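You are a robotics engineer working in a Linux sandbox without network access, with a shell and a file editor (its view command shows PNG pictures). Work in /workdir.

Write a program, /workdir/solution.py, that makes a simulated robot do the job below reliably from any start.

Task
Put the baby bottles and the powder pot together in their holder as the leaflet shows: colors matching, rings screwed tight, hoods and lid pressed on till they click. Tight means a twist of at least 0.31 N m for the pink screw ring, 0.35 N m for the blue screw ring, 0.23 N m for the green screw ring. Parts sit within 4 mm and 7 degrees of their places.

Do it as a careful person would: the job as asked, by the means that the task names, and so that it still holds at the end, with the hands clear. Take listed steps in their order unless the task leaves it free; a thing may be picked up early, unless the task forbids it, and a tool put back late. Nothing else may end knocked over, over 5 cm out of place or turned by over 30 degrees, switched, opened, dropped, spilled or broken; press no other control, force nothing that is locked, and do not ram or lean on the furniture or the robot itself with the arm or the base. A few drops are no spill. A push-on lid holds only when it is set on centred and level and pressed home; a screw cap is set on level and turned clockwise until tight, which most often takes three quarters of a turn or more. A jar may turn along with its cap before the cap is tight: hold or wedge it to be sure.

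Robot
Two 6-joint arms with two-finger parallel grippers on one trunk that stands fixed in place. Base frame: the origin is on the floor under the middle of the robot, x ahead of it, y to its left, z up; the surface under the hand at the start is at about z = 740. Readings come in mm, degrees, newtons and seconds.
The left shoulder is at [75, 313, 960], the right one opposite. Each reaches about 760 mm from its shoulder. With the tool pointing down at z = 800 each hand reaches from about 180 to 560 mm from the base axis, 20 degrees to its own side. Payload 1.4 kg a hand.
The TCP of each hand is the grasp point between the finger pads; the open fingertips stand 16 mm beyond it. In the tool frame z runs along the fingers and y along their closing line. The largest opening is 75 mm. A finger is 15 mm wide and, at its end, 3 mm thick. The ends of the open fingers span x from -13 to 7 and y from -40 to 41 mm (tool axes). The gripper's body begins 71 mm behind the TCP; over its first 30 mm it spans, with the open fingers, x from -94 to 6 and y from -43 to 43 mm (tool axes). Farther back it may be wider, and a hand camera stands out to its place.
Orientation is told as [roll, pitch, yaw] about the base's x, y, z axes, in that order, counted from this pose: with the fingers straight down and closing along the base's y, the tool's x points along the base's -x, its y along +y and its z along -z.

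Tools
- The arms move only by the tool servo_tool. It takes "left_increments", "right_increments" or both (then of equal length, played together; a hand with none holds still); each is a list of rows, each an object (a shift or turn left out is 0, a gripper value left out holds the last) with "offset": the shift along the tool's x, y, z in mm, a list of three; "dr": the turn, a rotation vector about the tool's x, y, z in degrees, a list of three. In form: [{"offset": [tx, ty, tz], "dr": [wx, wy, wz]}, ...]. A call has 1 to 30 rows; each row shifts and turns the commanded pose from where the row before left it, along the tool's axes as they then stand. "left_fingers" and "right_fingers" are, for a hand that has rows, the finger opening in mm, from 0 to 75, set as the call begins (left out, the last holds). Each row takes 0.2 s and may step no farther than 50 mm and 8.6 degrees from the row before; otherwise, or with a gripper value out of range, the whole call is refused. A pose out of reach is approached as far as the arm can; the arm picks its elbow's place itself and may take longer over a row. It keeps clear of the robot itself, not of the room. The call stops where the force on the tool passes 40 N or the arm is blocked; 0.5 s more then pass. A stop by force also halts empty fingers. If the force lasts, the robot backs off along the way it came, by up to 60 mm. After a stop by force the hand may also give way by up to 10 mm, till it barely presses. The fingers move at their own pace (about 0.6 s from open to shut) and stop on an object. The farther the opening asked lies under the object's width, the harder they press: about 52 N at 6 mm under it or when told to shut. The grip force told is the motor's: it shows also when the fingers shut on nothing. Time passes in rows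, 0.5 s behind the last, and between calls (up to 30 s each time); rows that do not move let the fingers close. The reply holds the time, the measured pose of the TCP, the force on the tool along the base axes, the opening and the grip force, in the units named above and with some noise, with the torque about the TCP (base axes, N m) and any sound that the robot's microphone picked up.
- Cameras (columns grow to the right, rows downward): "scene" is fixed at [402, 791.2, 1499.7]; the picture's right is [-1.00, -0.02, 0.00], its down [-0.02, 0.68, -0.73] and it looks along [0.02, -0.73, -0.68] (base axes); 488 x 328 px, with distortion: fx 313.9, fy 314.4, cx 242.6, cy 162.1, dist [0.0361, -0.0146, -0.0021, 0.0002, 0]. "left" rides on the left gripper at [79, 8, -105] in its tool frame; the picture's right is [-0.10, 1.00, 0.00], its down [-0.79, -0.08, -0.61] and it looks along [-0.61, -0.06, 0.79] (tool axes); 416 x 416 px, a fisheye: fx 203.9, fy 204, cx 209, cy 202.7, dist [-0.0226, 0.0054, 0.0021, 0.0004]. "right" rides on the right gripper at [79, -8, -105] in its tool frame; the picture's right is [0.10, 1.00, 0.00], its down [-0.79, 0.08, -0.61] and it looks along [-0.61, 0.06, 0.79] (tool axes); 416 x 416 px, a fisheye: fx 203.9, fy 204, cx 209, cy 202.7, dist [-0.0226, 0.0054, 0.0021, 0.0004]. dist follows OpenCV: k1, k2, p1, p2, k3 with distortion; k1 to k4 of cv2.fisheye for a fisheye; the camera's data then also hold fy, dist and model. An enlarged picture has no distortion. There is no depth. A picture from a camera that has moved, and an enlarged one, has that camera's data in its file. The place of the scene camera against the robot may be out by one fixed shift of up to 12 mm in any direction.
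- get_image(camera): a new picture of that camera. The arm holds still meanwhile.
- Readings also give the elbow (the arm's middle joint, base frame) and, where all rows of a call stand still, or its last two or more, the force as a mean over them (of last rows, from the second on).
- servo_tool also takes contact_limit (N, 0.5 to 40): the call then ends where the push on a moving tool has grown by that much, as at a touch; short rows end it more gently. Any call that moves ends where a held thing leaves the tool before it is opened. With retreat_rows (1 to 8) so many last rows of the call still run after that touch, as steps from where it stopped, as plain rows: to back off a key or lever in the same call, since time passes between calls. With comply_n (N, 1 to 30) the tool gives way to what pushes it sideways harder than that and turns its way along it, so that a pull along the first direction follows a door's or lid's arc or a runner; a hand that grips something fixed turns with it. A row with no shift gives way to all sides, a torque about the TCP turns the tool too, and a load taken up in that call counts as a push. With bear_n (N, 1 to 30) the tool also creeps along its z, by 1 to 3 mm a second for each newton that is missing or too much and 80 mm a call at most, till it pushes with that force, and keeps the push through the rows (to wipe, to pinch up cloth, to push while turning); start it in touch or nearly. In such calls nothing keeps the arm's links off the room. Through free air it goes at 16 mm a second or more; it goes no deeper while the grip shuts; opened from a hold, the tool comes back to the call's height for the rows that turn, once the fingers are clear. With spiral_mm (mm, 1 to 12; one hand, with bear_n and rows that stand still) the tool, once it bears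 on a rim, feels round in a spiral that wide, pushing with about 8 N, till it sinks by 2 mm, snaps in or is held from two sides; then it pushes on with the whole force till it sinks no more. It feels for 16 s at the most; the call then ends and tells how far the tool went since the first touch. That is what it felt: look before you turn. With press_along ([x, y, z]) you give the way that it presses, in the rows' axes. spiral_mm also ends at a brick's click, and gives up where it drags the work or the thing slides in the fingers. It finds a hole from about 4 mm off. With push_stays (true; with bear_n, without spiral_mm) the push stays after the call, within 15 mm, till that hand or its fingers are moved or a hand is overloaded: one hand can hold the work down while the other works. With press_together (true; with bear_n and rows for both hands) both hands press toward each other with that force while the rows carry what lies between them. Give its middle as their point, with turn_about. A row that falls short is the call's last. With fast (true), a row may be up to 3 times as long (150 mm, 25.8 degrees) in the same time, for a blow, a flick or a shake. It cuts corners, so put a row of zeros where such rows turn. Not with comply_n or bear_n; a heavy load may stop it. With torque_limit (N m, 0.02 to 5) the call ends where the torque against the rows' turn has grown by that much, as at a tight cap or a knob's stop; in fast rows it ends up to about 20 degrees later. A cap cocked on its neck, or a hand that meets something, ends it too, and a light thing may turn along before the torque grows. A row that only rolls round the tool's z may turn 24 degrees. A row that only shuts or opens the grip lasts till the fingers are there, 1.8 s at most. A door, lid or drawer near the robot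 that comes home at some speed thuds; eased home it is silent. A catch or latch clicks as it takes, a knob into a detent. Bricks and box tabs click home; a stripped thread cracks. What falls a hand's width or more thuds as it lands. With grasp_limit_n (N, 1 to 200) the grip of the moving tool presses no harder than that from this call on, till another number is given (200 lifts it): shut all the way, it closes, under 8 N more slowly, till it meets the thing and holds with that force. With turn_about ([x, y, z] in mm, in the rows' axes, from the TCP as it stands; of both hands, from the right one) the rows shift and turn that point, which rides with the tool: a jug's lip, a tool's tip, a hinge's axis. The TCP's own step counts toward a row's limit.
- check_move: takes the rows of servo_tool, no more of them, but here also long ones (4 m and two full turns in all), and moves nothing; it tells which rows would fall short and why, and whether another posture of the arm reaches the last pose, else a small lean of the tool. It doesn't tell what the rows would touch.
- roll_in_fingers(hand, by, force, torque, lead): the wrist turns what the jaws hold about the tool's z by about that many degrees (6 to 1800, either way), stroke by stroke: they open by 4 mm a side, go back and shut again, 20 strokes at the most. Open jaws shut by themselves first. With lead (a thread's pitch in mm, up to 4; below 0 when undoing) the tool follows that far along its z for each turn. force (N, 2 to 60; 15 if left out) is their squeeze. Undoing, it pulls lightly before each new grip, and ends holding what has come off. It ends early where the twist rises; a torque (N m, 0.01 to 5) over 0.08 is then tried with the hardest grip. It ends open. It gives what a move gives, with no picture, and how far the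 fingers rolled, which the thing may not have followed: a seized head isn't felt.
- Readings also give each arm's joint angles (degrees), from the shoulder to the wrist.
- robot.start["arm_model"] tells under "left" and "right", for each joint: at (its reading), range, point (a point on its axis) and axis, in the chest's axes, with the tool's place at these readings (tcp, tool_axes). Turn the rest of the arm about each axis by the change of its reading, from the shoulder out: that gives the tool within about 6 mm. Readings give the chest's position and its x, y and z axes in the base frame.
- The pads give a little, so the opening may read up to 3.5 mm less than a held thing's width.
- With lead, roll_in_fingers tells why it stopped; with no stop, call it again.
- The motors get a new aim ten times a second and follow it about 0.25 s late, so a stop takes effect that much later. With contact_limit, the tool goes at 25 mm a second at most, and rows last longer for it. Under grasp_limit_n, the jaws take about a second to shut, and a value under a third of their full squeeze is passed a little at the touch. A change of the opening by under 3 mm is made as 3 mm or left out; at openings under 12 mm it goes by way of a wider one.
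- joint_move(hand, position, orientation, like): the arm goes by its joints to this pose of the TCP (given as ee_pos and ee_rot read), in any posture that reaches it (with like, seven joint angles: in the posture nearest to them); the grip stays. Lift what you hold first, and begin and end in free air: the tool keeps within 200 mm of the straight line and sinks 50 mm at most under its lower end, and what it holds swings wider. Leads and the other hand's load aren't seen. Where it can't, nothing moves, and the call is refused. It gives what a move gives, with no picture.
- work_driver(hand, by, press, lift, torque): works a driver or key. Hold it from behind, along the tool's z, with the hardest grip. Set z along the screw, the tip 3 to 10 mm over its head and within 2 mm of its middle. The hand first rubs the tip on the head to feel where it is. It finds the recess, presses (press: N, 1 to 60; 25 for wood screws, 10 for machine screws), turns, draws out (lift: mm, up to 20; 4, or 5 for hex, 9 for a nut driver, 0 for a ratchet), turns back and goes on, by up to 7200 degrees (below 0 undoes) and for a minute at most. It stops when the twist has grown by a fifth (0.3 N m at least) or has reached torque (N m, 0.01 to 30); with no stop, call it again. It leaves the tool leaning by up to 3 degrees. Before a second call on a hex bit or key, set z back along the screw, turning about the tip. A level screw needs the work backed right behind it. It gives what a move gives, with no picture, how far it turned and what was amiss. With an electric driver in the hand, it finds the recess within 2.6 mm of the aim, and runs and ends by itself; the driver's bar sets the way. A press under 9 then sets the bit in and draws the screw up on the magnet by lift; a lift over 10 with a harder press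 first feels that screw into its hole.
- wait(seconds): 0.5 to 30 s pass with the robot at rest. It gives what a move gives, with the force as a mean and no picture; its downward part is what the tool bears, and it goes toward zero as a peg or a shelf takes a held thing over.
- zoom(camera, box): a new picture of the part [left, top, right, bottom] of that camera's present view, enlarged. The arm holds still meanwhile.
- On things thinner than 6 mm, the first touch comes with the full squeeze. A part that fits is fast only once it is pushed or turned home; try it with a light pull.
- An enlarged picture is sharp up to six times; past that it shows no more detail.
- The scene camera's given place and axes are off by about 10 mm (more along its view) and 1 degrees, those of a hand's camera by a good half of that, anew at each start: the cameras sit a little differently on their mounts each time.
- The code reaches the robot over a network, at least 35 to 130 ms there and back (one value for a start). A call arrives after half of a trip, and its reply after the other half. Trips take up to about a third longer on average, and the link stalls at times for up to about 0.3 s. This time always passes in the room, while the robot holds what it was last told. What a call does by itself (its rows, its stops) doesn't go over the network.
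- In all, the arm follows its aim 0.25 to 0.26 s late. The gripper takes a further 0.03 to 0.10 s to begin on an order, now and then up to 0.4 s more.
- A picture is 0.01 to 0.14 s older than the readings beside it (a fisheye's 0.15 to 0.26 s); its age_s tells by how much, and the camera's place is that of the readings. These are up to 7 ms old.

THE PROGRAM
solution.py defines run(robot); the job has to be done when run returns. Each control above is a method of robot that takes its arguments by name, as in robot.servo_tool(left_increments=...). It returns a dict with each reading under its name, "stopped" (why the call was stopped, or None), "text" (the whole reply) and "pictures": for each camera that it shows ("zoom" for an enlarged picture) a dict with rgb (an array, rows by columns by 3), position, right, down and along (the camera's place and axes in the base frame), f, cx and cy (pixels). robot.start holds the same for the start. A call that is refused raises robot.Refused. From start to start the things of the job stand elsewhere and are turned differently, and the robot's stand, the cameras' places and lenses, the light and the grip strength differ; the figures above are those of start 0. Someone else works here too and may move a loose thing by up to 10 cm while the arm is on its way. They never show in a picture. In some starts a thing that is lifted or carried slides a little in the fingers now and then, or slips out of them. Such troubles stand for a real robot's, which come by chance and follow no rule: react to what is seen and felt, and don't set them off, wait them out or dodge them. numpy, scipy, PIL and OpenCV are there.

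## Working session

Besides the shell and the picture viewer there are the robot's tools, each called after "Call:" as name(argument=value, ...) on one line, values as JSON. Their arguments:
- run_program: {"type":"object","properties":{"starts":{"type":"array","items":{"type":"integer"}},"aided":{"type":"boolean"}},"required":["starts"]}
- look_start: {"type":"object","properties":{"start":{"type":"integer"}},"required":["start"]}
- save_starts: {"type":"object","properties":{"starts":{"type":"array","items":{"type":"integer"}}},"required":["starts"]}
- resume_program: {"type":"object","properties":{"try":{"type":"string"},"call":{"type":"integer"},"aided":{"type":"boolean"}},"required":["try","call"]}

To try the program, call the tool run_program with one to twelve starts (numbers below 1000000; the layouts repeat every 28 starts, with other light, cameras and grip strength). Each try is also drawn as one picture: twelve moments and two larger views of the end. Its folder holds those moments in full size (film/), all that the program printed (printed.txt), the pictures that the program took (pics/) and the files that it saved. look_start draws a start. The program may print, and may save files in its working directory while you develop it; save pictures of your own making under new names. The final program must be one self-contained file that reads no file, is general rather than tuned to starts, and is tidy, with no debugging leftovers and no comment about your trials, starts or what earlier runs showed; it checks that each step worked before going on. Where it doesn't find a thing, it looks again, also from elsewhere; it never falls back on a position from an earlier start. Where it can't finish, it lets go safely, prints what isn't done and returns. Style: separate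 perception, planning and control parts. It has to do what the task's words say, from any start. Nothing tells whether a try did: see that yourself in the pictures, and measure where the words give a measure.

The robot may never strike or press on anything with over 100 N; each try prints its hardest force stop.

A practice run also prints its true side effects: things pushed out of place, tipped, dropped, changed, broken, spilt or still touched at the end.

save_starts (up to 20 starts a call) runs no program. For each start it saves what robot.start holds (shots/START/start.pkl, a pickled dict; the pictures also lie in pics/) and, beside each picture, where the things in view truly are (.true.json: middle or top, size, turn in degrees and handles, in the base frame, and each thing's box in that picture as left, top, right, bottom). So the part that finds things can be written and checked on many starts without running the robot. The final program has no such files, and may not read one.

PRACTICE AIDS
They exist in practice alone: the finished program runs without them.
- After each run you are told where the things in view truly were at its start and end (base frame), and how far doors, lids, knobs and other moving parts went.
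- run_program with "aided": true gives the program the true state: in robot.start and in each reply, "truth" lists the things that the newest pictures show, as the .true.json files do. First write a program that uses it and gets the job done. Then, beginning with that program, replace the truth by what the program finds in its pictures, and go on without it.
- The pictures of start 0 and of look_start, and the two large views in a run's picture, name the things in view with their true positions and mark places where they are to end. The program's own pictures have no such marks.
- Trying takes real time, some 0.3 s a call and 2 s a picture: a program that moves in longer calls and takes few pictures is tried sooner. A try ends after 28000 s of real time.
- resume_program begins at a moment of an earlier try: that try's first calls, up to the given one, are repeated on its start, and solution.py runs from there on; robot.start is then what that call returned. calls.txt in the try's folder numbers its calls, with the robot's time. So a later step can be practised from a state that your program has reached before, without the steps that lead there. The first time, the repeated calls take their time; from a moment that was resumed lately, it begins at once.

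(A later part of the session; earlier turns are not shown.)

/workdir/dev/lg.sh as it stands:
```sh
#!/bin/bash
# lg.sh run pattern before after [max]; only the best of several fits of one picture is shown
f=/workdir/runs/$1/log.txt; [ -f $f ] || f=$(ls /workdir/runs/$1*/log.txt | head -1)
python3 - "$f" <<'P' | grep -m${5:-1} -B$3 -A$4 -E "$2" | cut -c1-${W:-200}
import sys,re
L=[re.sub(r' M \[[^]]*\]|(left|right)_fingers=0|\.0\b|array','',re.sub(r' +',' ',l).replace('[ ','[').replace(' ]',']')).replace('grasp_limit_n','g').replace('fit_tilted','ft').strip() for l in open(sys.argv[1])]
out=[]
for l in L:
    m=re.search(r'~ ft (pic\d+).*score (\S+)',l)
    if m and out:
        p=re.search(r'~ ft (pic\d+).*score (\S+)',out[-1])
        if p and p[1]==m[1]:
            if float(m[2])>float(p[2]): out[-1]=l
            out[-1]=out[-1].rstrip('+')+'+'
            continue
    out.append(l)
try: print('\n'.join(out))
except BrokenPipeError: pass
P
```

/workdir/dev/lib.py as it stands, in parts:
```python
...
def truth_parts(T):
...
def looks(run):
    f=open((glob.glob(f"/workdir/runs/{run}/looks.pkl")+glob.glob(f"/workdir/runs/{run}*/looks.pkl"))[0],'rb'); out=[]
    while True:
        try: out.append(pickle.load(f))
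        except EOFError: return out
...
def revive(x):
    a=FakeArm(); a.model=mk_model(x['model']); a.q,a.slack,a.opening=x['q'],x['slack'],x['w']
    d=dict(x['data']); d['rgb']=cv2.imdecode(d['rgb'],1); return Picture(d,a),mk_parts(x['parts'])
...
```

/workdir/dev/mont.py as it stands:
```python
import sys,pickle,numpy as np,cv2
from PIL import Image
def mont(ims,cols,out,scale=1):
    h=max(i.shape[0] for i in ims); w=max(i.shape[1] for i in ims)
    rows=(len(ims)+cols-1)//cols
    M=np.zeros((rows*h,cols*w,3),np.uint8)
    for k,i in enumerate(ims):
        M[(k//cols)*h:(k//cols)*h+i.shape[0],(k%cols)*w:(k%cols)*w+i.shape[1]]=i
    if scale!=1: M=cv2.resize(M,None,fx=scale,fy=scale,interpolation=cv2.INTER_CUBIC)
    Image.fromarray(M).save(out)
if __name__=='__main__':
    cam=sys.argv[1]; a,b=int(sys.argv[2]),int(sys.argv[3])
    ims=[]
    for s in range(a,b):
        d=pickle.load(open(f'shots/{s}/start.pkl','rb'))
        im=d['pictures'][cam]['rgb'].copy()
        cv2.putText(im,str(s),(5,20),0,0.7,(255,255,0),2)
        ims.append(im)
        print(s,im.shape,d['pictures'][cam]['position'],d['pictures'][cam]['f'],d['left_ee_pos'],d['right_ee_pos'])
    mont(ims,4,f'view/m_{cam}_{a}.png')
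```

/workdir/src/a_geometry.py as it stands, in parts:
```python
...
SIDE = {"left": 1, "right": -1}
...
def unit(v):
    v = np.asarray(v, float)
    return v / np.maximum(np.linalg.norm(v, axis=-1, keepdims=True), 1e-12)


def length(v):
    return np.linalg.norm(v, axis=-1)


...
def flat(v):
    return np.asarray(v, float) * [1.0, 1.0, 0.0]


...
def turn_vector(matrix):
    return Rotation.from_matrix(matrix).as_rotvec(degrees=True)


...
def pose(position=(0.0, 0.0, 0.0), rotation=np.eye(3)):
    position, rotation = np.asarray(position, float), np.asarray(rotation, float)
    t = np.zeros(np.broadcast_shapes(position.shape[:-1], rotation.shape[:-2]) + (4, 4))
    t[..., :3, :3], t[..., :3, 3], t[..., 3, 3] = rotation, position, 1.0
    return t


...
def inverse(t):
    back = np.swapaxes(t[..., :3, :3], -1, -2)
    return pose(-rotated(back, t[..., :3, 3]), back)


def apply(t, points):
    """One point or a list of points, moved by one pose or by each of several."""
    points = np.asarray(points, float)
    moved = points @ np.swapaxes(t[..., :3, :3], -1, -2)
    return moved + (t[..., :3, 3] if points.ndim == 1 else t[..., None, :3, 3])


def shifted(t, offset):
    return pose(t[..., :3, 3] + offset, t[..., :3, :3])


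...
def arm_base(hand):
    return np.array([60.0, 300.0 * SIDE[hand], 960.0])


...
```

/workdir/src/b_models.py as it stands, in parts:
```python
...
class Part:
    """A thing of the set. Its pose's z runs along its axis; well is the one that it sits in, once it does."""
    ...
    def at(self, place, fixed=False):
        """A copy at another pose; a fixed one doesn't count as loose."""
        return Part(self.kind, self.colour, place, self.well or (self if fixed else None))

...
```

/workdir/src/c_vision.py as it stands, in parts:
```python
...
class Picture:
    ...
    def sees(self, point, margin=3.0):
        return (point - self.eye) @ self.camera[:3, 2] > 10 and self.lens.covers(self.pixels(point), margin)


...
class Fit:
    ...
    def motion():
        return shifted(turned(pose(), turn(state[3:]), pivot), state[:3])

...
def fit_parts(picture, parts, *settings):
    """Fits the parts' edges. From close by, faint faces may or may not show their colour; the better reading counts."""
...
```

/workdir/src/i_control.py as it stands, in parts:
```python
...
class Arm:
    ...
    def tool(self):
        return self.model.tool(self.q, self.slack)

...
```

```bash
cd /workdir/dev; sed -n 120,299p ../src/c_vision.py; sed -n 95,208p ../src/e_search.py
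```

```text
            self.maps[name, vivid] = match.astype(np.float32)
        return self.maps[name, vivid]

    def hidden(self, points, others=()):
        """Which points lie behind the gripper or behind one of the given parts."""
        return occluded(self.eye, points, [(b, self.tool) for b in self.gripper] + [(p.shape, p.pose) for p in others])

    def grid(self, step):
        columns, rows = (np.arange(step / 2 - 0.5, size, step) for size in self.lens.size)
        return np.stack(np.meshgrid(columns, rows), -1)

    def open_view(self, parts=()):
        """A mask of the pixels that show neither the gripper nor one of the parts."""
        pixels = self.grid(4)
        blocked = self.hidden(self.eye + 900.0 * self.rays(pixels.reshape(-1, 2))).reshape(pixels.shape[:2])
        blocked = ndimage.binary_dilation(blocked | ~self.lens.covers(pixels)).astype(np.uint8)
        blocked = cv2.resize(blocked, self.rgb.shape[1::-1], interpolation=cv2.INTER_NEAREST)
        for part in parts:
            if self.sees(part.centre, -30):
                hull = cv2.convexHull(np.round(self.pixels(part.skin)).astype(np.int32))
                cv2.fillConvexPoly(blocked, hull, 1)
                cv2.polylines(blocked, [hull], True, 1, int(8 / self.pixel_size(part.centre)) + 1)
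        return blocked == 0

    def sees(self, point, margin=3.0):
        return (point - self.eye) @ self.camera[:3, 2] > 10 and self.lens.covers(self.pixels(point), margin)


@dataclass
class Outline:
    """Edge points of a part as a picture should show them."""
    points: np.ndarray
    pixels: np.ndarray
    normals: np.ndarray
    coloured: np.ndarray
    share: float


@dataclass
class Fit:
    """The motion that lays parts on a picture, how well their edges then agree, how much of them shows and how
    unlikely the motion was."""
    motion: np.ndarray
    quality: float = 0.0
    share: float = 0.0
    surprise: float = 0.0


def outline(picture, part, others=()):
    """The visible edges; the normal of a colour edge points away from the colour."""
    shape, local = part.shape, np.linalg.inv(part.pose)
    eye = apply(local, picture.eye)
    points, tangents = shape.edges(eye, max(2.5 * picture.pixel_size(part.centre), 1.6))
    world = apply(part.pose, points)
    pixels = picture.pixels(world)
    normals = unit(picture.pixels(apply(part.pose, points + 0.1 * tangents)) - pixels)[:, ::-1] * [1, -1]
    sight = points - eye
    reach, _ = shape.hit(eye, sight * (1 - 1.0 / length(sight))[:, None])
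    paint, face = [], []
    for sign in (-1, 1):
        t, segment = shape.hit(eye, picture.rays(pixels + 1.6 * sign * normals) @ local[:3, :3].T)
        paint.append(np.isfinite(t) & picture.painted(shape)[segment])
        face.append(np.where(np.isfinite(t), segment, -1))
    normals[paint[1] & ~paint[0]] *= -1
    own = (reach > 1) & (face[0] != face[1])
    shown = own & picture.lens.covers(pixels)
    shown[shown] = ~picture.hidden(world[shown], others)
    return Outline(world[shown], pixels[shown], normals[shown], (paint[0] != paint[1])[shown],
                   shown.sum() / max(own.sum(), 1))


def best_shift(picture, edges, reach):
    """The shift in the picture that best lays the colour edges of (part, outline) pairs on the colours' borders."""
    step = max(1.0, reach / 14)
    line = np.arange(-reach, reach + 0.01, step)
    shifts = np.stack(np.meshgrid(line, line), -1).reshape(-1, 1, 2)
    pick = slice(None, None, sum(edge.coloured.sum() for _, edge in edges) // 100 + 1)
    scores = []
    for part, edge in edges:
        if edge.coloured.any():
            pixels, gap = edge.pixels[edge.coloured][pick], max(1.5, step) * edge.normals[edge.coloured][pick]
            match = picture.paint(part)
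            scores.append(sample(match, shifts + pixels - gap) - sample(match, shifts + pixels + gap))
    return shifts[np.argmax(np.hstack(scores).mean(1) - 0.05 * length(shifts[:, 0]) / reach), 0]


def find_edges(picture, part, edge, reach):
    """For each model point: how far along its normal the picture's edge lies, and how clear it is."""
    offsets = np.arange(-np.ceil(reach) - 2.5, np.ceil(reach) + 2.6, 0.5)
    line = edge.pixels[:, None] + offsets[:, None] * edge.normals[:, None]
    rgb, match = sample(picture.rgb, line), sample(picture.paint(part), line)
    change = length(rgb[:, 6:-4] - rgb[:, 4:-6]) / (rgb.mean((1, 2))[:, None] + 15)
    border = np.clip(match[:, :-10] - match[:, 10:], 0, 1)
    offsets = offsets[5:-5]
    gate = np.where(edge.coloured[:, None], 0.15 + border, 1.0)
    score = np.sqrt(change) * gate * np.exp(-0.5 * (offsets / (1.2 * reach)) ** 2)
    score[:, 1:-1] *= (change[:, 1:-1] >= change[:, :-2]) & (change[:, 1:-1] >= change[:, 2:])
    best = score[:, 1:-1].argmax(1) + 1
    rows = np.arange(len(best))
    before, peak, after = (change[rows, best + k] for k in (-1, 0, 1))
    fine = np.clip(0.5 * (before - after) / np.minimum(before - 2 * peak + after, -1e-6), -1, 1)
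    clear = ramp(peak, 0.015, 0.06) * (score[rows, best] > 0)
    trust = np.where(edge.coloured, 0.2 + 0.8 * ramp(border[rows, best], 0, 0.5), 0.5)
    return offsets[best] + 0.5 * fine, clear * trust


def fit_edges(picture, parts, search, spread, tilt=0.0, others=(), axes=np.eye(3), pivot=None):
    """Fits parts, as one rigid body, to the picture's edges, from a guess that is off by up to search mm.

    spread and tilt tell how far the body may shift along each of the axes and turn about them, at the pivot.
    """
    doubts = (np.maximum(np.broadcast_to(v, 3), 1e-3) for v in (spread, tilt))
    prior = block_diag(*(axes @ np.diag(doubt ** -2.0) @ axes.T for doubt in doubts))
    pivot = np.mean([part.centre for part in parts], 0) if pivot is None else pivot
    pixel = picture.pixel_size(pivot)
    state = np.zeros(6)

    def motion():
        return shifted(turned(pose(), turn(state[3:]), pivot), state[:3])

    def visible_edges():
        now = [part.at(motion() @ part.pose) for part in parts]
        edges = [(part, outline(picture, part, [*others, *(p for p in now if p is not part)])) for part in now]
        return [(part, edge) for part, edge in edges if len(edge.points)]

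    edges = visible_edges()
    if search > 2.5 * pixel and sum(edge.coloured.sum() for _, edge in edges) >= 8:
        wanted = picture.rays(picture.pixels(pivot) + best_shift(picture, edges, search / pixel))
        across = (np.eye(3) - np.outer(wanted, wanted)) / 0.05
        state[:3] = np.linalg.solve(across + prior[:3, :3], across @ (picture.eye - pivot))
    for reach in np.geomspace(max(3.0, min(search, 3.5) / pixel), 2.0, 5):
        edges = visible_edges()
        if sum(len(edge.points) for _, edge in edges) < 12:
            return Fit(pose())
        found = [find_edges(picture, part, edge, reach) for part, edge in edges]
        offset, clear = (np.concatenate(column) for column in zip(*found))
        points, pixels, normals, coloured = (np.concatenate([getattr(edge, key) for _, edge in edges])
                                             for key in ("points", "pixels", "normals", "coloured"))
        slope = np.stack([np.sum((picture.pixels(points + 0.1 * a) - pixels) * normals, 1) / 0.1
                          for a in np.eye(3)], 1)
        slope, step = np.c_[slope, np.radians(1.0) * np.cross(points - pivot - state[:3], slope)], np.zeros(6)
        for width in (reach, 0.6 * reach, 0.4 * reach, 0.4 * reach):
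            miss = offset - slope @ step
            weight = clear / (1 + (miss / width) ** 2) ** 2 * min(1.0, 60 / len(clear)) / 0.5 ** 2
            normal = slope.T @ (weight[:, None] * slope)
            step = np.linalg.solve(normal + prior, slope.T @ (weight * offset) - prior @ state)
        state += step
    close = np.abs(offset - slope @ step) < max(0.8, 0.4 / pixel)
    judged = coloured if coloured.sum() >= 8 else np.ones(len(close), bool)
    quality = float(np.mean((clear * close)[judged]))
    return Fit(motion(), quality, max(edge.share for _, edge in edges), state @ prior @ state)


def fit_parts(picture, parts, *settings):
    """Fits the parts' edges. From close by, faint faces may or may not show their colour; the better reading counts."""
    either, options = not picture.lens.fisheye and any(part.shape.faint.any() for part in parts), []
    for picture.shows_faint in (False, True)[:1 + either]:
        options.append((fit_edges(picture, parts, *settings), picture.shows_faint))
    fit, picture.shows_faint = max(options, key=lambda option: option[0].quality - 0.015 * option[0].surprise)
    return fit


def overlap(picture, part, others=()):
    """How well the colour fills the part's painted faces, and only those, from 0 to 1."""
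    shape, local = part.shape, np.linalg.inv(part.pose)
    corners = picture.pixels(apply(part.pose, box([-shape.radius, shape.radius], [-shape.radius, shape.radius],
                                                  [0, shape.height])))
    lines = np.linspace(corners.min(0) - 2, corners.max(0) + 2, 40 if shape.height > 90 else 26)
    pixels = np.stack(np.meshgrid(*lines.T), -1).reshape(-1, 2)
    rays = picture.rays(pixels)
    t, segment = shape.hit(apply(local, picture.eye), rays @ local[:3, :3].T)
    on = np.isfinite(t)
    points = picture.eye + rays * np.where(on, t - 0.5, length(part.centre - picture.eye) + 60)[:, None]
    shown = picture.lens.covers(pixels) & ~picture.hidden(points, others)
    painted = on & picture.painted(shape)[segment]
    if (painted & shown).sum() < 6:
        return 0.0
    match = sample(picture.paint(part), pixels[:, None])[:, 0] * shown
    stray = match[~painted] * np.where(on[~painted], 0.3, 1.0)
    return float(match[painted].sum() / ((painted & shown).sum() + stray.sum()))
    size = len(ArmModel.USUAL)
    known = {}

    def cameras(model, terms):
        if (model.hand, terms.tobytes()) not in known:
            model.errors = model.USUAL + model.SPREAD * terms
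            known[model.hand, terms.tobytes()] = model.tool(q, slack) @ model.mount * (hands == model.hand)[:, None, None]
        return known[model.hand, terms.tobytes()]

    def misfit(x):
        terms, centres = x[:len(models) * size], spots + x[len(models) * size:].reshape(-1, 3)
        camera = sum(cameras(model, own) for model, own in zip(models, terms.reshape(-1, size)))
        expected = apply(inverse(camera), centres[owner][:, None])[:, 0]
        across = (unit(expected) - unit(seen)) * distance / (0.5 + 0.0015 * distance) / np.sqrt(doubt)
        deep = (length(expected)[:, None] / distance - 1) / (0.025 * doubt ** 2)
        return np.concatenate([across.ravel(), deep.ravel(), (centres[:, 2] - levels) / loose, terms])

    x = np.concatenate([(m.errors - m.USUAL) / m.SPREAD for m in models] + [np.zeros(spots.size)])
    for loss, scale in (("soft_l1", 3.0), ("cauchy", 2.5)):
        x = least_squares(misfit, x, loss=loss, f_scale=scale, max_nfev=25, ftol=1e-4).x
        known.clear()
    for model, terms in zip(models, x[:len(models) * size].reshape(-1, size)):
        model.errors = model.USUAL + model.SPREAD * terms
    for picture in pictures:
        picture.locate()
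    return spots + x[len(models) * size:].reshape(-1, 3)


def gather(sightings, wanted, radius):
    """The best supported place for each wanted part, as lists of sightings; no two share a place."""
    centres = np.array([s.part.centre for s in sightings]).reshape(-1, 3)
    groups = []
    for seed, centre in zip(sightings, centres):
        near = [s for s, gap in zip(sightings, length(flat(centres - centre)))
                if gap < radius and (s.kind, s.colour) == (seed.kind, seed.colour)]
        groups.append(list({id(s.picture): s for s in sorted(near, key=lambda s: s.score)}.values()))
    groups.sort(key=lambda group: -sum(s.score ** 4 for s in group))
    tracks, missing, taken = [], list(wanted), []
    for group in groups:
        centre = np.median([s.part.centre for s in group], 0)
        if (group[0].kind, group[0].colour) in missing and all(length(flat(centre - t)) > 28 for t in taken):
            missing.remove((group[0].kind, group[0].colour))
            tracks.append(group)
            taken.append(centre)
    return tracks


def merged(track, centre=None):
    """One part out of its sightings."""
    parts = [sighting.part for sighting in track]
    weights = np.array([s.score ** 4 / length(s.seen[:3, 3]) ** 2 for s in track])
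    axes = np.array([part.axis for part in parts])
    leader = max(axes, key=lambda axis: weights[angle_between(axes, axis) < 20].sum())
    weights = weights * (angle_between(axes, leader) < 20)
    axis = unit(weights @ axes) if leader[2] < 0.9 else Z
    centre = weights @ np.array([part.centre for part in parts]) / weights.sum() if centre is None else centre
    return parts[0].at(pose(centre - parts[0].shape.centre[2] * axis, align(Z, axis)))


def holder_wells(middle, azimuth):
    return [Part("well", colour, resting_pose(middle + offset * direction(azimuth), azimuth, 0, PLATE))
            for colour, offset in zip(WELL_ORDER, WELL_OFFSETS)]


def holder_through(wells):
    """All wells of the holder, from two or more of them that agree; none if there are no such."""
    for count in (4, 3, 2):
        for some in itertools.combinations(wells, count):
            offsets = np.array([WELL_OFFSETS[WELL_ORDER.index(well.colour)] for well in some])
            feet = np.array([flat(well.foot) for well in some])
            azimuth = heading((offsets - offsets.mean()) @ feet)
            middles = feet - np.outer(offsets, direction(azimuth))
            if np.ptp(offsets) > 0 and length(middles - middles.mean(0)).max() < 7:
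                return holder_wells(middles.mean(0), azimuth)
    return []


def cross_check(pictures, parts, known=()):
    """Sightings of the parts in all the pictures that should show them."""
    sightings = [judge(picture, part, 5.0, [*known, *(p for p in parts if length(p.centre - part.centre) > 40)], 1.5)
                 for part in parts for picture in pictures
                 if length(part.centre - picture.eye) < 620 and picture.sees(part.centre)]
    return [sighting for sighting in sightings if sighting.score > 0.42]


def seek(pictures, wanted, known, fallen):
    """Those of the wanted parts on which two or more of the pictures agree."""
    sightings = [s for picture in pictures for s in detect(picture, wanted, known, True, fallen)]
    leads = [merged(track) for track in gather(sightings, 4 * wanted, 16.0)]
    sightings = [sighting for lead in leads for sighting in cross_check(pictures, [lead], known)]
    return [merged(track) for track in gather(sightings, wanted, 16.0) if len(track) > 1]


def lacking(parts, stacks=STACKS):
    wanted = kit(stacks)
    for part in parts:
        wanted.remove((part.kind, part.colour))
    return wanted


def take_stock(pictures):
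    """Calibrates the arms on the survey's pictures and tells where the parts are."""
    for model in {picture.model for picture in pictures}:
        model.tint = wood_tint([picture for picture in pictures if picture.model is model])
    sightings = [sighting for picture in pictures for sighting in detect(picture, KIT)]
    single = [item for item in KIT if KIT.count(item) == 1]
    for wanted, radius, least in ((single, 60.0, 0.55), (KIT, 20.0, 0.5)):
        tracks = gather([s for s in sightings if s.score > least], wanted, radius)
        calibrate(pictures, [track for track in tracks if len(track) > 1])
    leads = [merged(track) for track in gather(sightings, KIT + 2 * [("teat", "amber")], 16.0)]
    tracks = [track for track in gather(cross_check(pictures, leads), KIT, 16.0) if len(track) > 1]
    parts = [merged(track, centre) for track, centre in zip(tracks, calibrate(pictures, tracks))]
    parts = holder_through([p for p in parts if p.kind == "well"]) + [p for p in parts if p.kind != "well"]
    return parts + seek(pictures, lacking(parts), parts, False)
```

```bash
cd /workdir/dev; cat > b42.py <<'E'
from lib import *
L=looks(sys.argv[1]); hand=sys.argv[2]; lo,hi=int(sys.argv[3]),int(sys.argv[4])
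for x in L:
    if x['hand']!=hand or not x['truth'] or not lo<=x['n']<hi: continue
    pic,P=revive(x)
    if not pic.lens.fisheye: continue
    T=[Part(*p) for p in truth_parts([t for t in x['truth'] if t['tilt']<3])]
    held=P[x['held']] if x['held'] is not None else None
    T=[p for p in T if held is None or length(p.centre-held.centre)>40]
    V=[p for p in T if pic.sees(p.centre,10) and length(p.centre-pic.eye)<450 and p.kind in('well','ring','hood','lid','bottle')]
    if len(V)<4: continue
    best=None
    for d in ([0,0,0],[14,6,0],[-10,-5,0]):
        W=[p.at(shifted(p.pose,d)) for p in V]
        f=fit_parts(pic,W,16.0,20,3.0,[held] if held else [])
        if best is None or f.quality>best[0]: best=(f.quality,f.motion@pose(d))
    m=best[1]; tcp=pic.tool[:3,3]
    print(x['n'],'q',x['q'].round(0),'tcp',tcp.round(0),'n',len(V),'q%.2f'%best[0],'model-true at tcp',(tcp-apply(inverse(m),tcp)).round(0),'rot',turn_vector(m[:3,:3]).round(1))
E
OMP_NUM_THREADS=1 python3 b42.py 054_start40 right 0 215 | cut -c1-170
```

```text
5 q [ 10.  -8. 107.  72.  88.  60.] tcp [ 298. -214. 1001.] n 4 q0.41 model-true at tcp [-14. -12.  -2.] rot [ 0.1  3.2 -0.4]
7 q [35.  3. 93. 70. 90.  0.] tcp [ 305. -129. 1012.] n 4 q0.11 model-true at tcp [ -9. -12.   2.] rot [-1.9  0.5 -1.5]
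9 q [ 28.  27.  64.  66.  92. -65.] tcp [ 493. -124. 1022.] n 7 q0.52 model-true at tcp [  4. -24.  -8.] rot [-1.2  4.2 -0.6]
11 q [ 9. 26. 67. 64. 88. 74.] tcp [ 513. -177. 1021.] n 6 q0.59 model-true at tcp [ -0.  -3. -14.] rot [-1.7  5.5 -0.4]
22 q [25. 46. 77. 64. 90. 35.] tcp [ 410. -106.  822.] n 8 q0.78 model-true at tcp [12.  6. -1.] rot [ 0.4 -0.1  0.5]
24 q [-2. 48. 78. 60. 91.  9.] tcp [ 453. -303.  803.] n 5 q0.70 model-true at tcp [14.  6. -1.] rot [ 0.2 -0.3  0.7]
26 q [50. 61. 45. 71. 91.  0.] tcp [368.  79. 829.] n 6 q0.71 model-true at tcp [4. 7. 1.] rot [ 0.4 -0.4  0.9]
28 q [ 12.  29. 107.  44.  87. -37.] tcp [ 393. -236.  817.] n 6 q0.81 model-true at tcp [13.  5. -3.] rot [ 0.4 -1.1  0.4]
34 q [11. 63. 45. 60. 96. 17.] tcp [ 578. -195.  817.] n 4 q0.67 model-true at tcp [ 5. 14.  3.] rot [-0.2 -0.4  1.6]
36 q [ 42.  36.  93.  44. 102.  42.] tcp [365. -18. 823.] n 7 q0.62 model-true at tcp [13.  3.  1.] rot [0.1 0.5 0.7]
47 q [ 5. -1. 99. 72. 90. -0.] tcp [ 341. -271. 1007.] n 6 q0.63 model-true at tcp [18.  2. -2.] rot [0.4 0.3 0.6]
49 q [ 35.  -8. 107.  73.  91. -60.] tcp [ 298. -174. 1007.] n 4 q0.56 model-true at tcp [18.  4. -2.] rot [0.3 0.1 0.3]
51 q [40.  4. 93. 70. 90.  0.] tcp [ 298.  -87. 1014.] n 5 q0.59 model-true at tcp [23.  9. -1.] rot [-0.9  1.4  0.3]
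53 q [21. 28. 63. 65. 88. 65.] tcp [ 490.  -71. 1032.] n 4 q0.65 model-true at tcp [14.  4. -2.] rot [0.2 0.2 0.5]
55 q [ 26.  26.  67.  63.  92. -74.] tcp [ 513. -123. 1033.] n 4 q0.46 model-true at tcp [13. -7. -8.] rot [ 2.4  0.2 -0.2]
63 q [-30.   3.  92.  70.  90.   0.] tcp [ 341. -458. 1021.] n 4 q0.78 model-true at tcp [21.  4. -3.] rot [0.5 0.5 0.5]
65 q [-25.  -8. 107.  72.  89.  60.] tcp [ 320. -373. 1008.] n 4 q0.72 model-true at tcp [19.  4. -3.] rot [0.2 0.3 0.4]
87 q [-25.  55.  67.  76.  72.  31.] tcp [ 437. -397.  819.] n 4 q0.79 model-true at tcp [15.  5. -2.] rot [0.6 0.3 0.5]
101 q [  60.   47.   55.   75.  133. -102.] tcp [424.  61. 976.] n 8 q0.50 model-true at tcp [21.  5. -3.] rot [0.7 2.3 0.2]
110 q [ 15.  44.  95.  19.  46. -53.] tcp [494. -84. 806.] n 8 q0.82 model-true at tcp [ 8.  5. -1.] rot [0.4 0.7 0.7]
122 q [42. 53. 38. 81. 96. 22.] tcp [418.  36. 932.] n 7 q0.43 model-true at tcp [ 1. 12.  4.] rot [-0.  -0.8  1.7]
127 q [44. 47. 49. 75. 96. 19.] tcp [401.  39. 929.] n 8 q0.53 model-true at tcp [9. 9. 0.] rot [ 0.2 -0.3  1.1]
132 q [48. 42. 58. 58. 99. 17.] tcp [403.  87. 937.] n 4 q0.50 model-true at tcp [16.  4. -2.] rot [0.5 0.8 0.4]
139 q [ -5.  -1. 100.  72.  90.  -0.] tcp [ 336. -320. 1002.] n 7 q0.70 model-true at tcp [17.  3. -1.] rot [ 0.5 -0.   0.5]
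141 q [  5.  -8. 108.  73.  88.  61.] tcp [ 317. -228. 1005.] n 7 q0.62 model-true at tcp [16.  4. -1.] rot [-0.   0.1  0.2]
143 q [30.  4. 93. 70. 90. -0.] tcp [ 332. -135. 1016.] n 8 q0.65 model-true at tcp [16.  6. -2.] rot [-0.  -0.3  0.3]
145 q [ 23.  27.  64.  65.  92. -65.] tcp [ 519. -145. 1030.] n 6 q0.58 model-true at tcp [18.  6. -4.] rot [0.2 0.6 0.4]
151 q [-14.  25.  67.  64.  92. -74.] tcp [ 517. -457. 1030.] n 4 q0.82 model-true at tcp [19.  6. -5.] rot [0.2 0.8 0.6]
157 q [-15.  -8. 107.  72.  91. -60.] tcp [ 307. -406. 1004.] n 4 q0.81 model-true at tcp [18.  2. -4.] rot [ 0.7 -0.   0.6]
160 q [20. 27. 82. 75. 95. 61.] tcp [ 397. -143.  931.] n 8 q0.57 model-true at tcp [17.  5. -3.] rot [-0.3  0.4  0.3]
168 q [32. 34. 69. 76. 95. 52.] tcp [398. -59. 936.] n 11 q0.57 model-true at tcp [16.  5. -1.] rot [-0.1 -0.   0.4]
176 q [33. 37. 64. 79. 95. 28.] tcp [397. -64. 940.] n 9 q0.56 model-true at tcp [17.  6. -1.] rot [ 0.1 -0.3  0.6]
193 q [ -8.  18. 124.  40.  91.   2.] tcp [ 319. -337.  819.] n 4 q0.70 model-true at tcp [13.  4.  0.] rot [ 0.5 -1.1  0.7]
195 q [23. 34. 70. 79. 93. 34.] tcp [ 411. -126.  937.] n 10 q0.59 model-true at tcp [16.  6. -1.] rot [0.  0.  0.5]
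200 q [  36.   21.   90.   76.   87. -113.] tcp [372. -96. 931.] n 12 q0.66 model-true at tcp [15.  4. -1.] rot [0.4 0.6 0.9]
202 q [31. 28. 80. 73. 93. 21.] tcp [ 367. -100.  931.] n 11 q0.65 model-true at tcp [15.  5. -1.] rot [ 0.2 -0.1  0.7]
207 q [25. 39. 63. 79. 95. 45.] tcp [427. -96. 928.] n 7 q0.61 model-true at tcp [13.  7. -0.] rot [-0.  -0.2  0.6]
```

```bash
cd /workdir/dev; cat > b43.py <<'E'
from lib import *
for run in sys.argv[1:]:
  L=looks(run); R={h:[] for h in SIDE}
  for x in L:
    if not x['truth'] or x['n']<22 or 'fisheye' not in str(x['data'].get('model')): continue
    pic,P=revive(x)
    if pic.tool[2,3]>990: continue
    T=[Part(*p) for p in truth_parts([t for t in x['truth'] if t['tilt']<3])]
    held=P[x['held']] if x['held'] is not None else None
    T=[p for p in T if held is None or length(p.centre-held.centre)>40]
    V=[p for p in T if pic.sees(p.centre,10) and length(p.centre-pic.eye)<400 and p.kind in('well','ring','hood','lid','bottle')]
    if len(V)<4: continue
    d=np.median([length(p.centre) for p in V])
    M=[p for p in P if p is not held]; off=[]
    for p in V:
        m=[o for o in M if o.name==p.name and length(o.centre-p.centre)<30]
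        if m: off.append(flat(m[0].centre-p.centre))
    d=np.median(off,0) if off else np.zeros(3)
    f=fit_parts(pic,[p.at(shifted(p.pose,d)) for p in V],16.0,20,3.0,[held] if held else [])
    if f.quality<0.42: continue
    m=f.motion@pose(d); tcp=pic.tool[:3,3]; R[x['hand']].append((x['q'],tcp,tcp-apply(inverse(m),tcp),x['slack']))
  for h in SIDE:
    if len(R[h])<4: continue
    med=np.median([r[2] for r in R[h] if r[0][2]>55] or [np.zeros(3)],0); s=''
    for q,tcp,e,sl in sorted(R[h],key=lambda r:r[0][2]):
        u=unit(flat(tcp-arm_base(h))); e=e-med
        if q[2]<60 or length(e)>5: s+=' %d:(%d,%d,%d)'%(q[2],round(e@u),round(e@np.cross(Z,u)),round(e[2]))
    print(run,h[0],len(R[h]),s,flush=True)
E
(OMP_NUM_THREADS=1 python3 b43.py 054_start40 054_start39 054_start33 054_start35 > o1.txt &
OMP_NUM_THREADS=1 python3 b43.py 052_start3 052_start4 052_start20 049_start5 049_start7 049_start12 > o2.txt; wait); cat o1.txt o2.txt
```

```text
054_start40 l 15  32:(-2,2,2) 37:(1,1,1) 44:(-1,2,-1) 48:(-1,0,0) 55:(0,1,2) 61:(-2,5,1)
054_start40 r 21  44:(-6,10,2) 45:(-9,10,4) 49:(-2,7,1) 55:(4,-5,-1) 57:(0,-2,-1) 94:(-6,3,0)
054_start39 l 26  42:(3,2,2) 45:(2,0,-1) 45:(2,1,2) 47:(0,0,2) 49:(-1,1,1) 50:(1,-1,0) 52:(-1,0,1) 57:(0,0,-1) 59:(0,0,0)
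054_start39 r 15  39:(1,-1,1) 40:(2,0,1) 46:(3,-1,-1) 53:(1,1,0) 59:(-2,1,1) 65:(-3,0,-4) 109:(3,-3,4)Traceback (most recent call last):
  File "/workdir/dev/b43.py", line 8, in <module>
    T=[Part(*p) for p in truth_parts([t for t in x['truth'] if t['tilt']<3])]
                                                               ~^^^^^^^^
KeyError: 'tilt'
Traceback (most recent call last):
  File "/workdir/dev/b43.py", line 8, in <module>
    T=[Part(*p) for p in truth_parts([t for t in x['truth'] if t['tilt']<3])]
                                                               ~^^^^^^^^
KeyError: 'tilt'
```

```bash
cd /workdir/dev; sed -i "s/t\['tilt'\]<3/t.get('tilt',9)<3/" b43.py b42.py
(OMP_NUM_THREADS=1 python3 b43.py 054_start33 054_start35 052_start3 052_start4 > o1.txt &
OMP_NUM_THREADS=1 python3 b43.py 052_start20 049_start5 049_start7 049_start12 > o2.txt; wait); cat o1.txt o2.txt
```

```text
054_start33 l 15  33:(1,2,0) 33:(2,2,1) 38:(2,2,2) 48:(1,2,0) 51:(1,1,-1)
054_start33 r 19  41:(2,0,-1) 52:(-1,-1,-3) 53:(1,0,2) 54:(0,-1,1) 71:(0,-1,7)
054_start35 l 8  42:(0,3,1) 42:(0,1,1) 51:(-1,0,1) 53:(0,0,0) 55:(-1,1,1)
054_start35 r 44  34:(1,-2,0) 35:(2,-2,1) 37:(2,-1,1) 39:(0,-1,0) 39:(1,-2,1) 39:(1,-1,0) 43:(0,-3,-1) 43:(1,-1,0) 44:(-1,0,1) 45:(0,0,0) 48:(-1,0,2) 49:(0,-1,-1) 49:(-1,0,0) 54:(0,1,-1) 57:(0,0,1) 59:(-1,0,1) 86:(1,3,-5)
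052_start3 l 23  37:(-2,0,4) 44:(0,-1,4) 49:(-7,-1,1) 64:(3,-5,0) 88:(7,3,-2) 94:(5,0,-2) 133:(7,2,-5)
052_start3 r 16  32:(-1,2,-2) 35:(-1,3,-2) 35:(0,1,-3) 48:(1,0,0) 54:(0,0,0) 59:(-1,1,0)
052_start4 l 8  25:(10,8,6) 28:(3,8,3) 35:(4,8,3) 41:(4,7,3) 48:(-6,1,1) 113:(3,2,6)
052_start4 r 32  33:(0,1,1) 37:(-3,2,1) 37:(-1,2,1) 38:(-1,2,-1) 41:(-1,1,2) 43:(0,0,1) 43:(0,1,1) 44:(-1,1,1) 47:(-2,1,1) 52:(0,2,1) 52:(-1,1,1) 53:(-2,1,1) 54:(0,1,1) 54:(-1,1,1) 57:(-1,0,0) 59:(-1,0,1)
052_start20 l 4  27:(-2,-2,1) 32:(-1,-4,2) 38:(-2,-1,2)
052_start20 r 34  29:(-1,1,-2) 43:(0,0,0) 49:(0,1,-1) 57:(-1,0,0) 58:(-1,1,0) 58:(-2,0,1)
049_start5 l 10  34:(-1,1,-2) 38:(1,-1,1) 39:(1,0,4) 49:(2,1,1) 50:(1,2,1) 51:(1,1,1)
049_start5 r 4 
049_start7 l 17  26:(-5,3,0) 35:(0,5,7) 39:(2,3,6) 55:(2,0,-1)
049_start7 r 13  21:(5,-2,8) 27:(2,-2,1) 34:(1,-1,3) 41:(4,-3,2) 41:(2,-3,2) 43:(-1,0,1) 46:(2,-1,1) 47:(1,-1,3) 53:(1,-1,1) 54:(1,-1,1)
049_start12 l 19  25:(0,2,-1) 27:(-1,1,0) 43:(-1,0,-1) 45:(-4,0,1) 46:(-2,1,-1)
049_start12 r 26  39:(-6,13,4) 45:(-3,10,3) 45:(-6,9,2) 47:(-9,10,3) 48:(0,5,1) 54:(2,1,0) 57:(-1,4,1) 69:(-7,5,0)
```

```bash
cd /workdir; cat runs/055_start39/printed.txt runs/055_start40/printed.txt | grep -v "^$" | cut -c1-110; grep -h "ft pic.*teat" runs/055_start*/log.txt | awk '{for(i=1;i<=NF;i++) if($i=="score") printf "%s ", $(i+1)}'; echo; W=170 dev/lg.sh 055_start39 'grasp_limit|g=8' 3 1 10 2>/dev/null | grep -v take | cut -c1-170
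```

```text
26.0 taken 25.9 0.7 [-0.8 -0.  18.5] [   0.    0. -100.]
26.0 seen 25.9 0.7 [-1.6  0.3 20.5] [  -2.    0. -100.]
26.0 shaken 25.9 0.9 [-2.4  0.4 22.4] [  -5.   -0. -100.]
empty 25.0 0.0
25.0 taken 24.1 3.2 [ 1.6 -0.1 21.6] [  -1.    1. -100.]
25.0 seen 24.1 3.2 [-1.1  0.3 23.2] [  -3.    1. -100.]
25.0 shaken 24.1 2.4 [-1.1  0.3 23.1] [  -3.    1. -100.]
empty 26.6 0.1
24.0 the fingers did not get hold of it
23.0 taken 23.4 4.0 [-0.1 -0.  18.6] [  -0.    0. -100.]
23.0 seen 23.4 4.0 [-0.7  0.3 21.3] [  -2.    0. -100.]
23.0 shaken 23.4 3.7 [-0.9  0.3 21.7] [  -3.    0. -100.]
empty 22.3 0.1
24.5 taken 24.3 2.5 [ 1.2 -0.2 21. ] [  -0.    1. -100.]
24.5 seen 24.3 2.5 [-1.   0.3 23.3] [  -3.    1. -100.]
24.5 shaken 24.3 3.0 [-1.5  0.3 24.7] [  -5.    0. -100.]
empty 25.4 0.1
26.0 taken 25.2 0.9 [-2.8 -0.1 18.6] [   1.    0. -100.]
26.0 seen 25.2 0.9 [-4.3  0.3 20.8] [  -1.    0. -100.]
26.0 shaken 25.2 1.3 [-4.6  0.2 21.3] [  -2.    0. -100.]
empty 26.1 0.1
25.0 taken 24.3 2.8 [ 0.6  0.3 20.7] [  -0.   -1. -100.]
25.0 seen 24.3 2.8 [-0.2  0.5 26. ] [  -2.   -2. -100.]
25.0 shaken 24.3 2.5 [-1.2  0.6 28.6] [  -5.   -0. -100.]
empty 25.2 0.1
24.0 taken 24.3 2.8 [ 2.8 -0.2 20.1] [  -1.    1. -100.]
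24.0 seen 24.3 2.8 [ 0.4  0.4 25. ] [  -4.    1. -100.]
24.0 shaken 24.3 2.2 [ 0.   0.5 26.8] [  -8.    1. -100.]
empty 25.2 0.1
23.0 taken 23.4 3.8 [-0.4  0.  19. ] [   0.   -0. -100.]
23.0 seen 23.4 3.8 [-3.7  0.2 21.1] [  -1.    0. -100.]
23.0 shaken 23.4 3.9 [-3.7  0.3 21.1] [  -1.    0. -100.]
empty 23.4 0.0
24.5 taken 24.3 2.3 [-1.5 -0.1 19.4] [   1.    0. -100.]
24.5 seen 24.3 2.3 [-2.8  0.3 20.4] [  -0.    0. -100.]
24.5 shaken 24.3 2.8 [-2.9  0.3 20.7] [  -1.    0. -100.]
empty 26.1 0.0

76.9 #43 ~ judge pic23 Sight 0.97 amber teat@[414.7 -169.3 749.1]/0 d[2.2 2.1 1.1] [rubber teat [414, -171, 758] yaw 66 tilt 0 z[740, 776]]
81.4 #45 centre [0. 0.7 0.7] -> [0. 0.7 0.7] 0
81.4 #45 DESC [-0. -0.7 -0.7] q3 95 droop [0.1 0.2 -0.4 0. 0.1 -0.1] calls 2 grace 0
83.3 #46 . r 6 g=8 right_fingers=26 T[414.1 -169.7 759.6] yaw 29 lean 0 F [-0.49, -0.14, 0.74] w 25.9 gf 1.2 stopped in row 4 (right hand): the held thing left the tool; 
--
90.2 #51 look_at_held R
90.2 #52 ~ ft pic25 amber teat@[416.8 -169. 791.9]/3 d[0.8 0.6 -2.] score 0.70 [rubber teat [415, -172, 804] yaw 66 tilt 0 z[786, 822]]
90.2 #52 look_at_held -> None inside [-2.4 0.4 22.4] axis [-5. -0. -100.]
97.8 #56 . r 6 g=8 right_fingers=26 T[411.6 -171. 817.2] yaw 29 lean 3 F [-0.25, 0.1, -0.75] w 25 gf 0
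98.8 #59 ~ judge pic27 Sight 0.96 amber teat@[422.5 -165.1 749.1]/0 d[1.6 5.9 1.1] [rubber teat [423, -167, 758] yaw 65 tilt 0 z[740, 776]]
104.9 #62 centre [1.2 1.6 -0.] -> [-0.3 0.9 -0.5] 1
104.9 #62 DESC [0.3 -0.9 0.5] q3 93 droop [0.1 0.1 -0.3 0.2 0.1 0.2] calls 3 grace 0
107.9 #63 . r 6 g=8 right_fingers=25 T[423.9 -164.7 762.7] yaw 29 lean 0 F [-0.55, -0.35, 0.03] w 24.1 gf 3.5
--
114 #67 look_at_held R
114 #68 ~ ft pic29 amber teat@[421.7 -164. 792.1]/2 d[-0. -0. 0.] score 0.81 [rubber teat [421, -166, 803] yaw 64 tilt 0 z[784, 821]]
114 #68 look_at_held -> None inside [-1.1 0.3 23.1] axis [-3. 1. -100.]
121.5 #72 . r 6 g=8 right_fingers=25 T[423.4 -163.7 818.1] yaw 30 lean 2 F [0.08, -0.13, -0.79] w 26.6 gf 0.1
123 #75 ~ judge pic31 Sight 0.92 amber teat@[417.8 -165.8 749.4]/0 d[-0.3 0.3 1.4] [rubber teat [418, -167, 758] yaw 65 tilt 0 z[740, 776]]
127.5 #77 centre [-0.4 0.7 0.5] -> [-0.4 0.7 0.5] 0
127.5 #77 DESC [0.4 -0.7 -0.5] q3 94 droop [0. -0.1 -0.3 0.1 0.1 -0.] calls 2 grace 0
129.6 #78 . r 6 g=8 right_fingers=24 T[416.7 -166.5 759.2] yaw 29 lean 0 F [0.27, 0.23, 0.97] w 18.4 gf 23.4 stopped in row 4 (right hand): the held thing left the tool; 
133.1 #81 MISHAP the fingers did not get hold of it
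--
136.1 #85 ~ judge pic33 Sight 0.95 amber teat@[419.4 -166.9 750.3]/0 d[1.6 -1.1 2.3] [rubber teat [419, -168, 758] yaw 66 tilt 0 z[740, 776]]
140.7 #87 centre [-0.2 -0.7 -0.6] -> [-0.2 -0.7 -0.6] 0
140.7 #87 DESC [0.2 0.7 0.6] q3 94 droop [0. -0.2 -0.2 -0. 0.1 0.] calls 2 grace 0
143.7 #88 . r 6 g=8 right_fingers=23 T[419. -166.5 760.9] yaw 29 lean 0 F [-0.83, -0.47, 0.73] w 23.4 gf 3.3
--
150.2 #92 look_at_held R
150.2 #93 ~ ft pic35 amber teat@[417.6 -167. 796.1]/2 d[0.2 0.1 -0.4] score 0.81 [rubber teat [417, -169, 807] yaw 66 tilt 0 z[789, 825]]
150.2 #93 look_at_held -> None inside [-0.9 0.3 21.7] axis [-3. 0. -100.]
157.8 #97 . r 6 g=8 right_fingers=23 T[422.3 -165.2 817.] yaw 30 lean 2 F [0.85, 0.21, -0.75] w 22.3 gf 0.1
159.4 #100 ~ judge pic37 Sight 0.96 amber teat@[421.7 -164. 749.2]/0 d[1.8 5.7 1.2] [rubber teat [422, -166, 758] yaw 65 tilt 0 z[740, 776]]
165.1 #103 centre [-0. 1.9 0.6] -> [-0.6 0.3 0.1] 1
165.1 #103 DESC [0.6 -0.3 -0.1] q3 93 droop [-0. -0.1 -0.2 0.1 0. -0.] calls 3 grace 0
167.3 #104 . r 6 g=8 right_fingers=24.5 T[422.5 -163.2 762.2] yaw 29 lean 0 F [-0.65, -0.47, -0.01] w 24.3 gf 2.9 stopped in row 3 (right hand): the held thing left the t
--
174.1 #109 look_at_held R
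174.1 #110 ~ ft pic39 amber teat@[422.5 -163.5 792.9]/3 d[0.5 0.4 -1.4] score 0.77 [rubber teat [422, -166, 806] yaw 65 tilt 0 z[788, 824]]
174.1 #110 look_at_held -> None inside [-1.5 0.3 24.7] axis [-5. 0. -100.]
181.6 #114 . r 6 g=8 right_fingers=24.5 T[422.8 -164.2 817.5] yaw 29 lean 4 F [0.4, -0.07, -0.79] w 25.4 gf 0.1
```

```bash
cd /workdir; W=185 dev/lg.sh 054_start33 'MISHAP it slipped' 14 0 1 2>/dev/null; echo ----; W=185 dev/lg.sh 054_start33 'MISHAP the hand does not' 12 0 1 2>/dev/null;  echo ----; W=185 dev/lg.sh 054_start39 'MISHAP the (hand does not|left arm)' 9 0 2 2>/dev/null
```

```text
91.9 #51 look_at_held L
91.9 #52 ~ ft pic25 pink hood@[369.1 469.2 820.1]/3 d[1.2 -0. 1.6] score 0.78 [pink bottle hood [369, 464, 809] yaw -149 tilt 0 z[787, 832]]
91.9 #52 look_at_held -> None inside [-0.7 -0.6 28.3] axis [-5. 3. -100.]
96.5 #55 . push l 5 T[368.6 468.2 773.1] yaw -10 lean 3 F [1.3, 0.6, 8.1] w 46.5
98.3 #56 . push l 0 T[368.3 467.9 772.7] yaw -10 lean 3 F [0.2, 0.6, 4.4] w 46.5
101.4 #58 === step, cpu 59
101.4 #58 take L Carry(left green bottle@[422.5 10.6 820.]/0 lean 5 -> rest [500. 292. 820.] lean 5 cost 0.1)
111.2 #62 ~ judge pic27 Sight 0.60 green bottle@[424. 12.6 821.6]/0 d[1.5 2. 1.6] [green baby bottle [422, 8, 796] yaw -7 tilt 0 z[740, 852]]
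117.6 #65 centre [3. 1.4 2.1] -> [0.4 0.4 1.7] 1
117.6 #65 DESC [-0.4 -0.4 -1.7] q3 62 droop [-0. -0. 0.5 -0.1 -0. -0.1] calls 3 grace 0
119.9 #66 . l 6 g=40  T[424.2 11.8 820.] yaw -60 lean 5 F [-0.05, -0.18, 0.52] w 50.8
121.5 #67 take -> True
121.5 #67 relay L green bottle@[499.7 292. 820.]/0
124.1 #68 . l 16 T[402.1 62.6 961.1] yaw -60 lean 5 F [-1, 0.7, -0.4] w 4.3 stopped in row 6 (left hand): the held thing left the tool; the comman
127.8 #70 MISHAP it slipped out of the fingers
----
544.6 #284 ~ ft pic97 teal vent@[363.9 -100.3 871.8]/1 d[-0. 0. -0.1] score 0.65 [vent tube [361, -101, 833] yaw -151 tilt 1 z[782, 883]]
544.6 #284 look_at_held -> None inside [-55.7 0.2 73.4] axis [65. 0. -76.]
544.6 #284 lower_on -> [362.8 -100.3 781.5]
544.6 #284 is_down True
544.6 #284 lowered [0.1 0.2 2.8]
547.8 #286 inspect R teal vent@[363.4 -99.4 862.5]/0 [362.8 -100.3 773.5]
547.8 #287 ~ ft pic98 teal vent@[362.1 -100.5 866.8]/1 d[-0.7 -0.2 5.7] score 0.89 [vent tube [363, -102, 825] yaw -151 tilt 0 z[775, 875]]
547.8 #287 === step, cpu 176
547.8 #287 take R Carry(right teal vent@[741.6 -258.2 756.9]/81 SPARE lean 48 -> rest [368. -455. 757.] lean 49 cost 5.9)
582.3 #291 ~ judge pic100 Sight 0.78 teal vent@[737.5 -254.7 760.5]/82 d[-4. 3.5 3.6] [vent tube [711, -237, 752] yaw -124 tilt 81 z[720, 784]]
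593.4 #298 centre [1.9 1.8 4.5] -> [-5.6 -1.2 -4.3] 1
593.4 #298 DESC [5.6 1.2 4.3] q3 42 droop [0.1 -0.3 -0.6 -0.4 0.1 -0.1] calls 7 grace 2.5
593.4 #298 MISHAP the hand does not get to it
----
167.6 #95 take -> False
167.6 #95 === step, cpu 104
167.6 #95 take L Carry(left blue well@[646. 86.8 768.]/0 lean 40 -> rest [388. 120. 768.] lean 40 cost 6.7)
171.1 #99 ~ fit_parts pic36 ['well'] Fit q0.73 s1.00 d[-1. 1.2 -0.9]
171.1 #99 ~ judge pic36 Sight 0.83 blue well@[646. 88.7 767.1]/0 d[-1. 1.2 -0.9] [bottle holder [644, 46, 757] yaw -91 tilt 0 z[740, 774]]
177.1 #102 centre [0.6 1.8 1.4] -> [0.4 0.1 2.] 1
177.1 #102 DESC [-0.4 -0.1 -2.] q3 47 droop [0. 0.2 -0.2 -0. 0.1 0.] calls 3 grace 0
179.1 #103 . l 6 g=59  T[640.5 88.1 767.1] yaw 0 lean 40 F [-1.63, 0.88, 0.03] w 63.5
180.7 #104 SHORT {'left': ([0.1, 1.8, 2.1, 1.2, -0. , 0.4])} {'left': ([22.5, 69.9, 45.3, 34.4, 104.4, 19.9])}
180.7 #104 MISHAP the left arm was stopped
--
618.2 #351 === step, cpu 195
618.2 #351 take R Carry(right teal vent@[669.7 -397.7 757.2]/81 SPARE lean 20 -> rest [410. -345. 757.] lean 16 cost 4.6)
638.9 #355 ~ review pic112 moved ['teal vent [8. -5. 4.]'] gone []
638.9 #356 ~ judge pic113 Sight 0.82 teal vent@[677.5 -402.6 762.4]/81 d[-0.1 0.2 0.8] [vent tube [671, -362, 752] yaw -117 tilt 81 z[725, 779]]
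649 #362 centre [4.6 -1.1 1.] -> [-7.1 1.8 -3.2] 3
652.2 #364 centre [4.5 1.8 0.2] -> [-0.1 1. -5.] 1
658 #368 centre [-2.3 2.3 -2.4] -> [-7.1 0.9 -9.1] 3
662.8 #371 centre [5.8 0.6 2.8] -> [9.6 -1. 4.6] 2
662.8 #371 DESC [-9.6 1. -4.6] q3 37 droop [-0.1 -0.4 -0.1 0.2 0.2 0.2] calls 15 grace 0
662.8 #371 MISHAP the hand does not get to it
```

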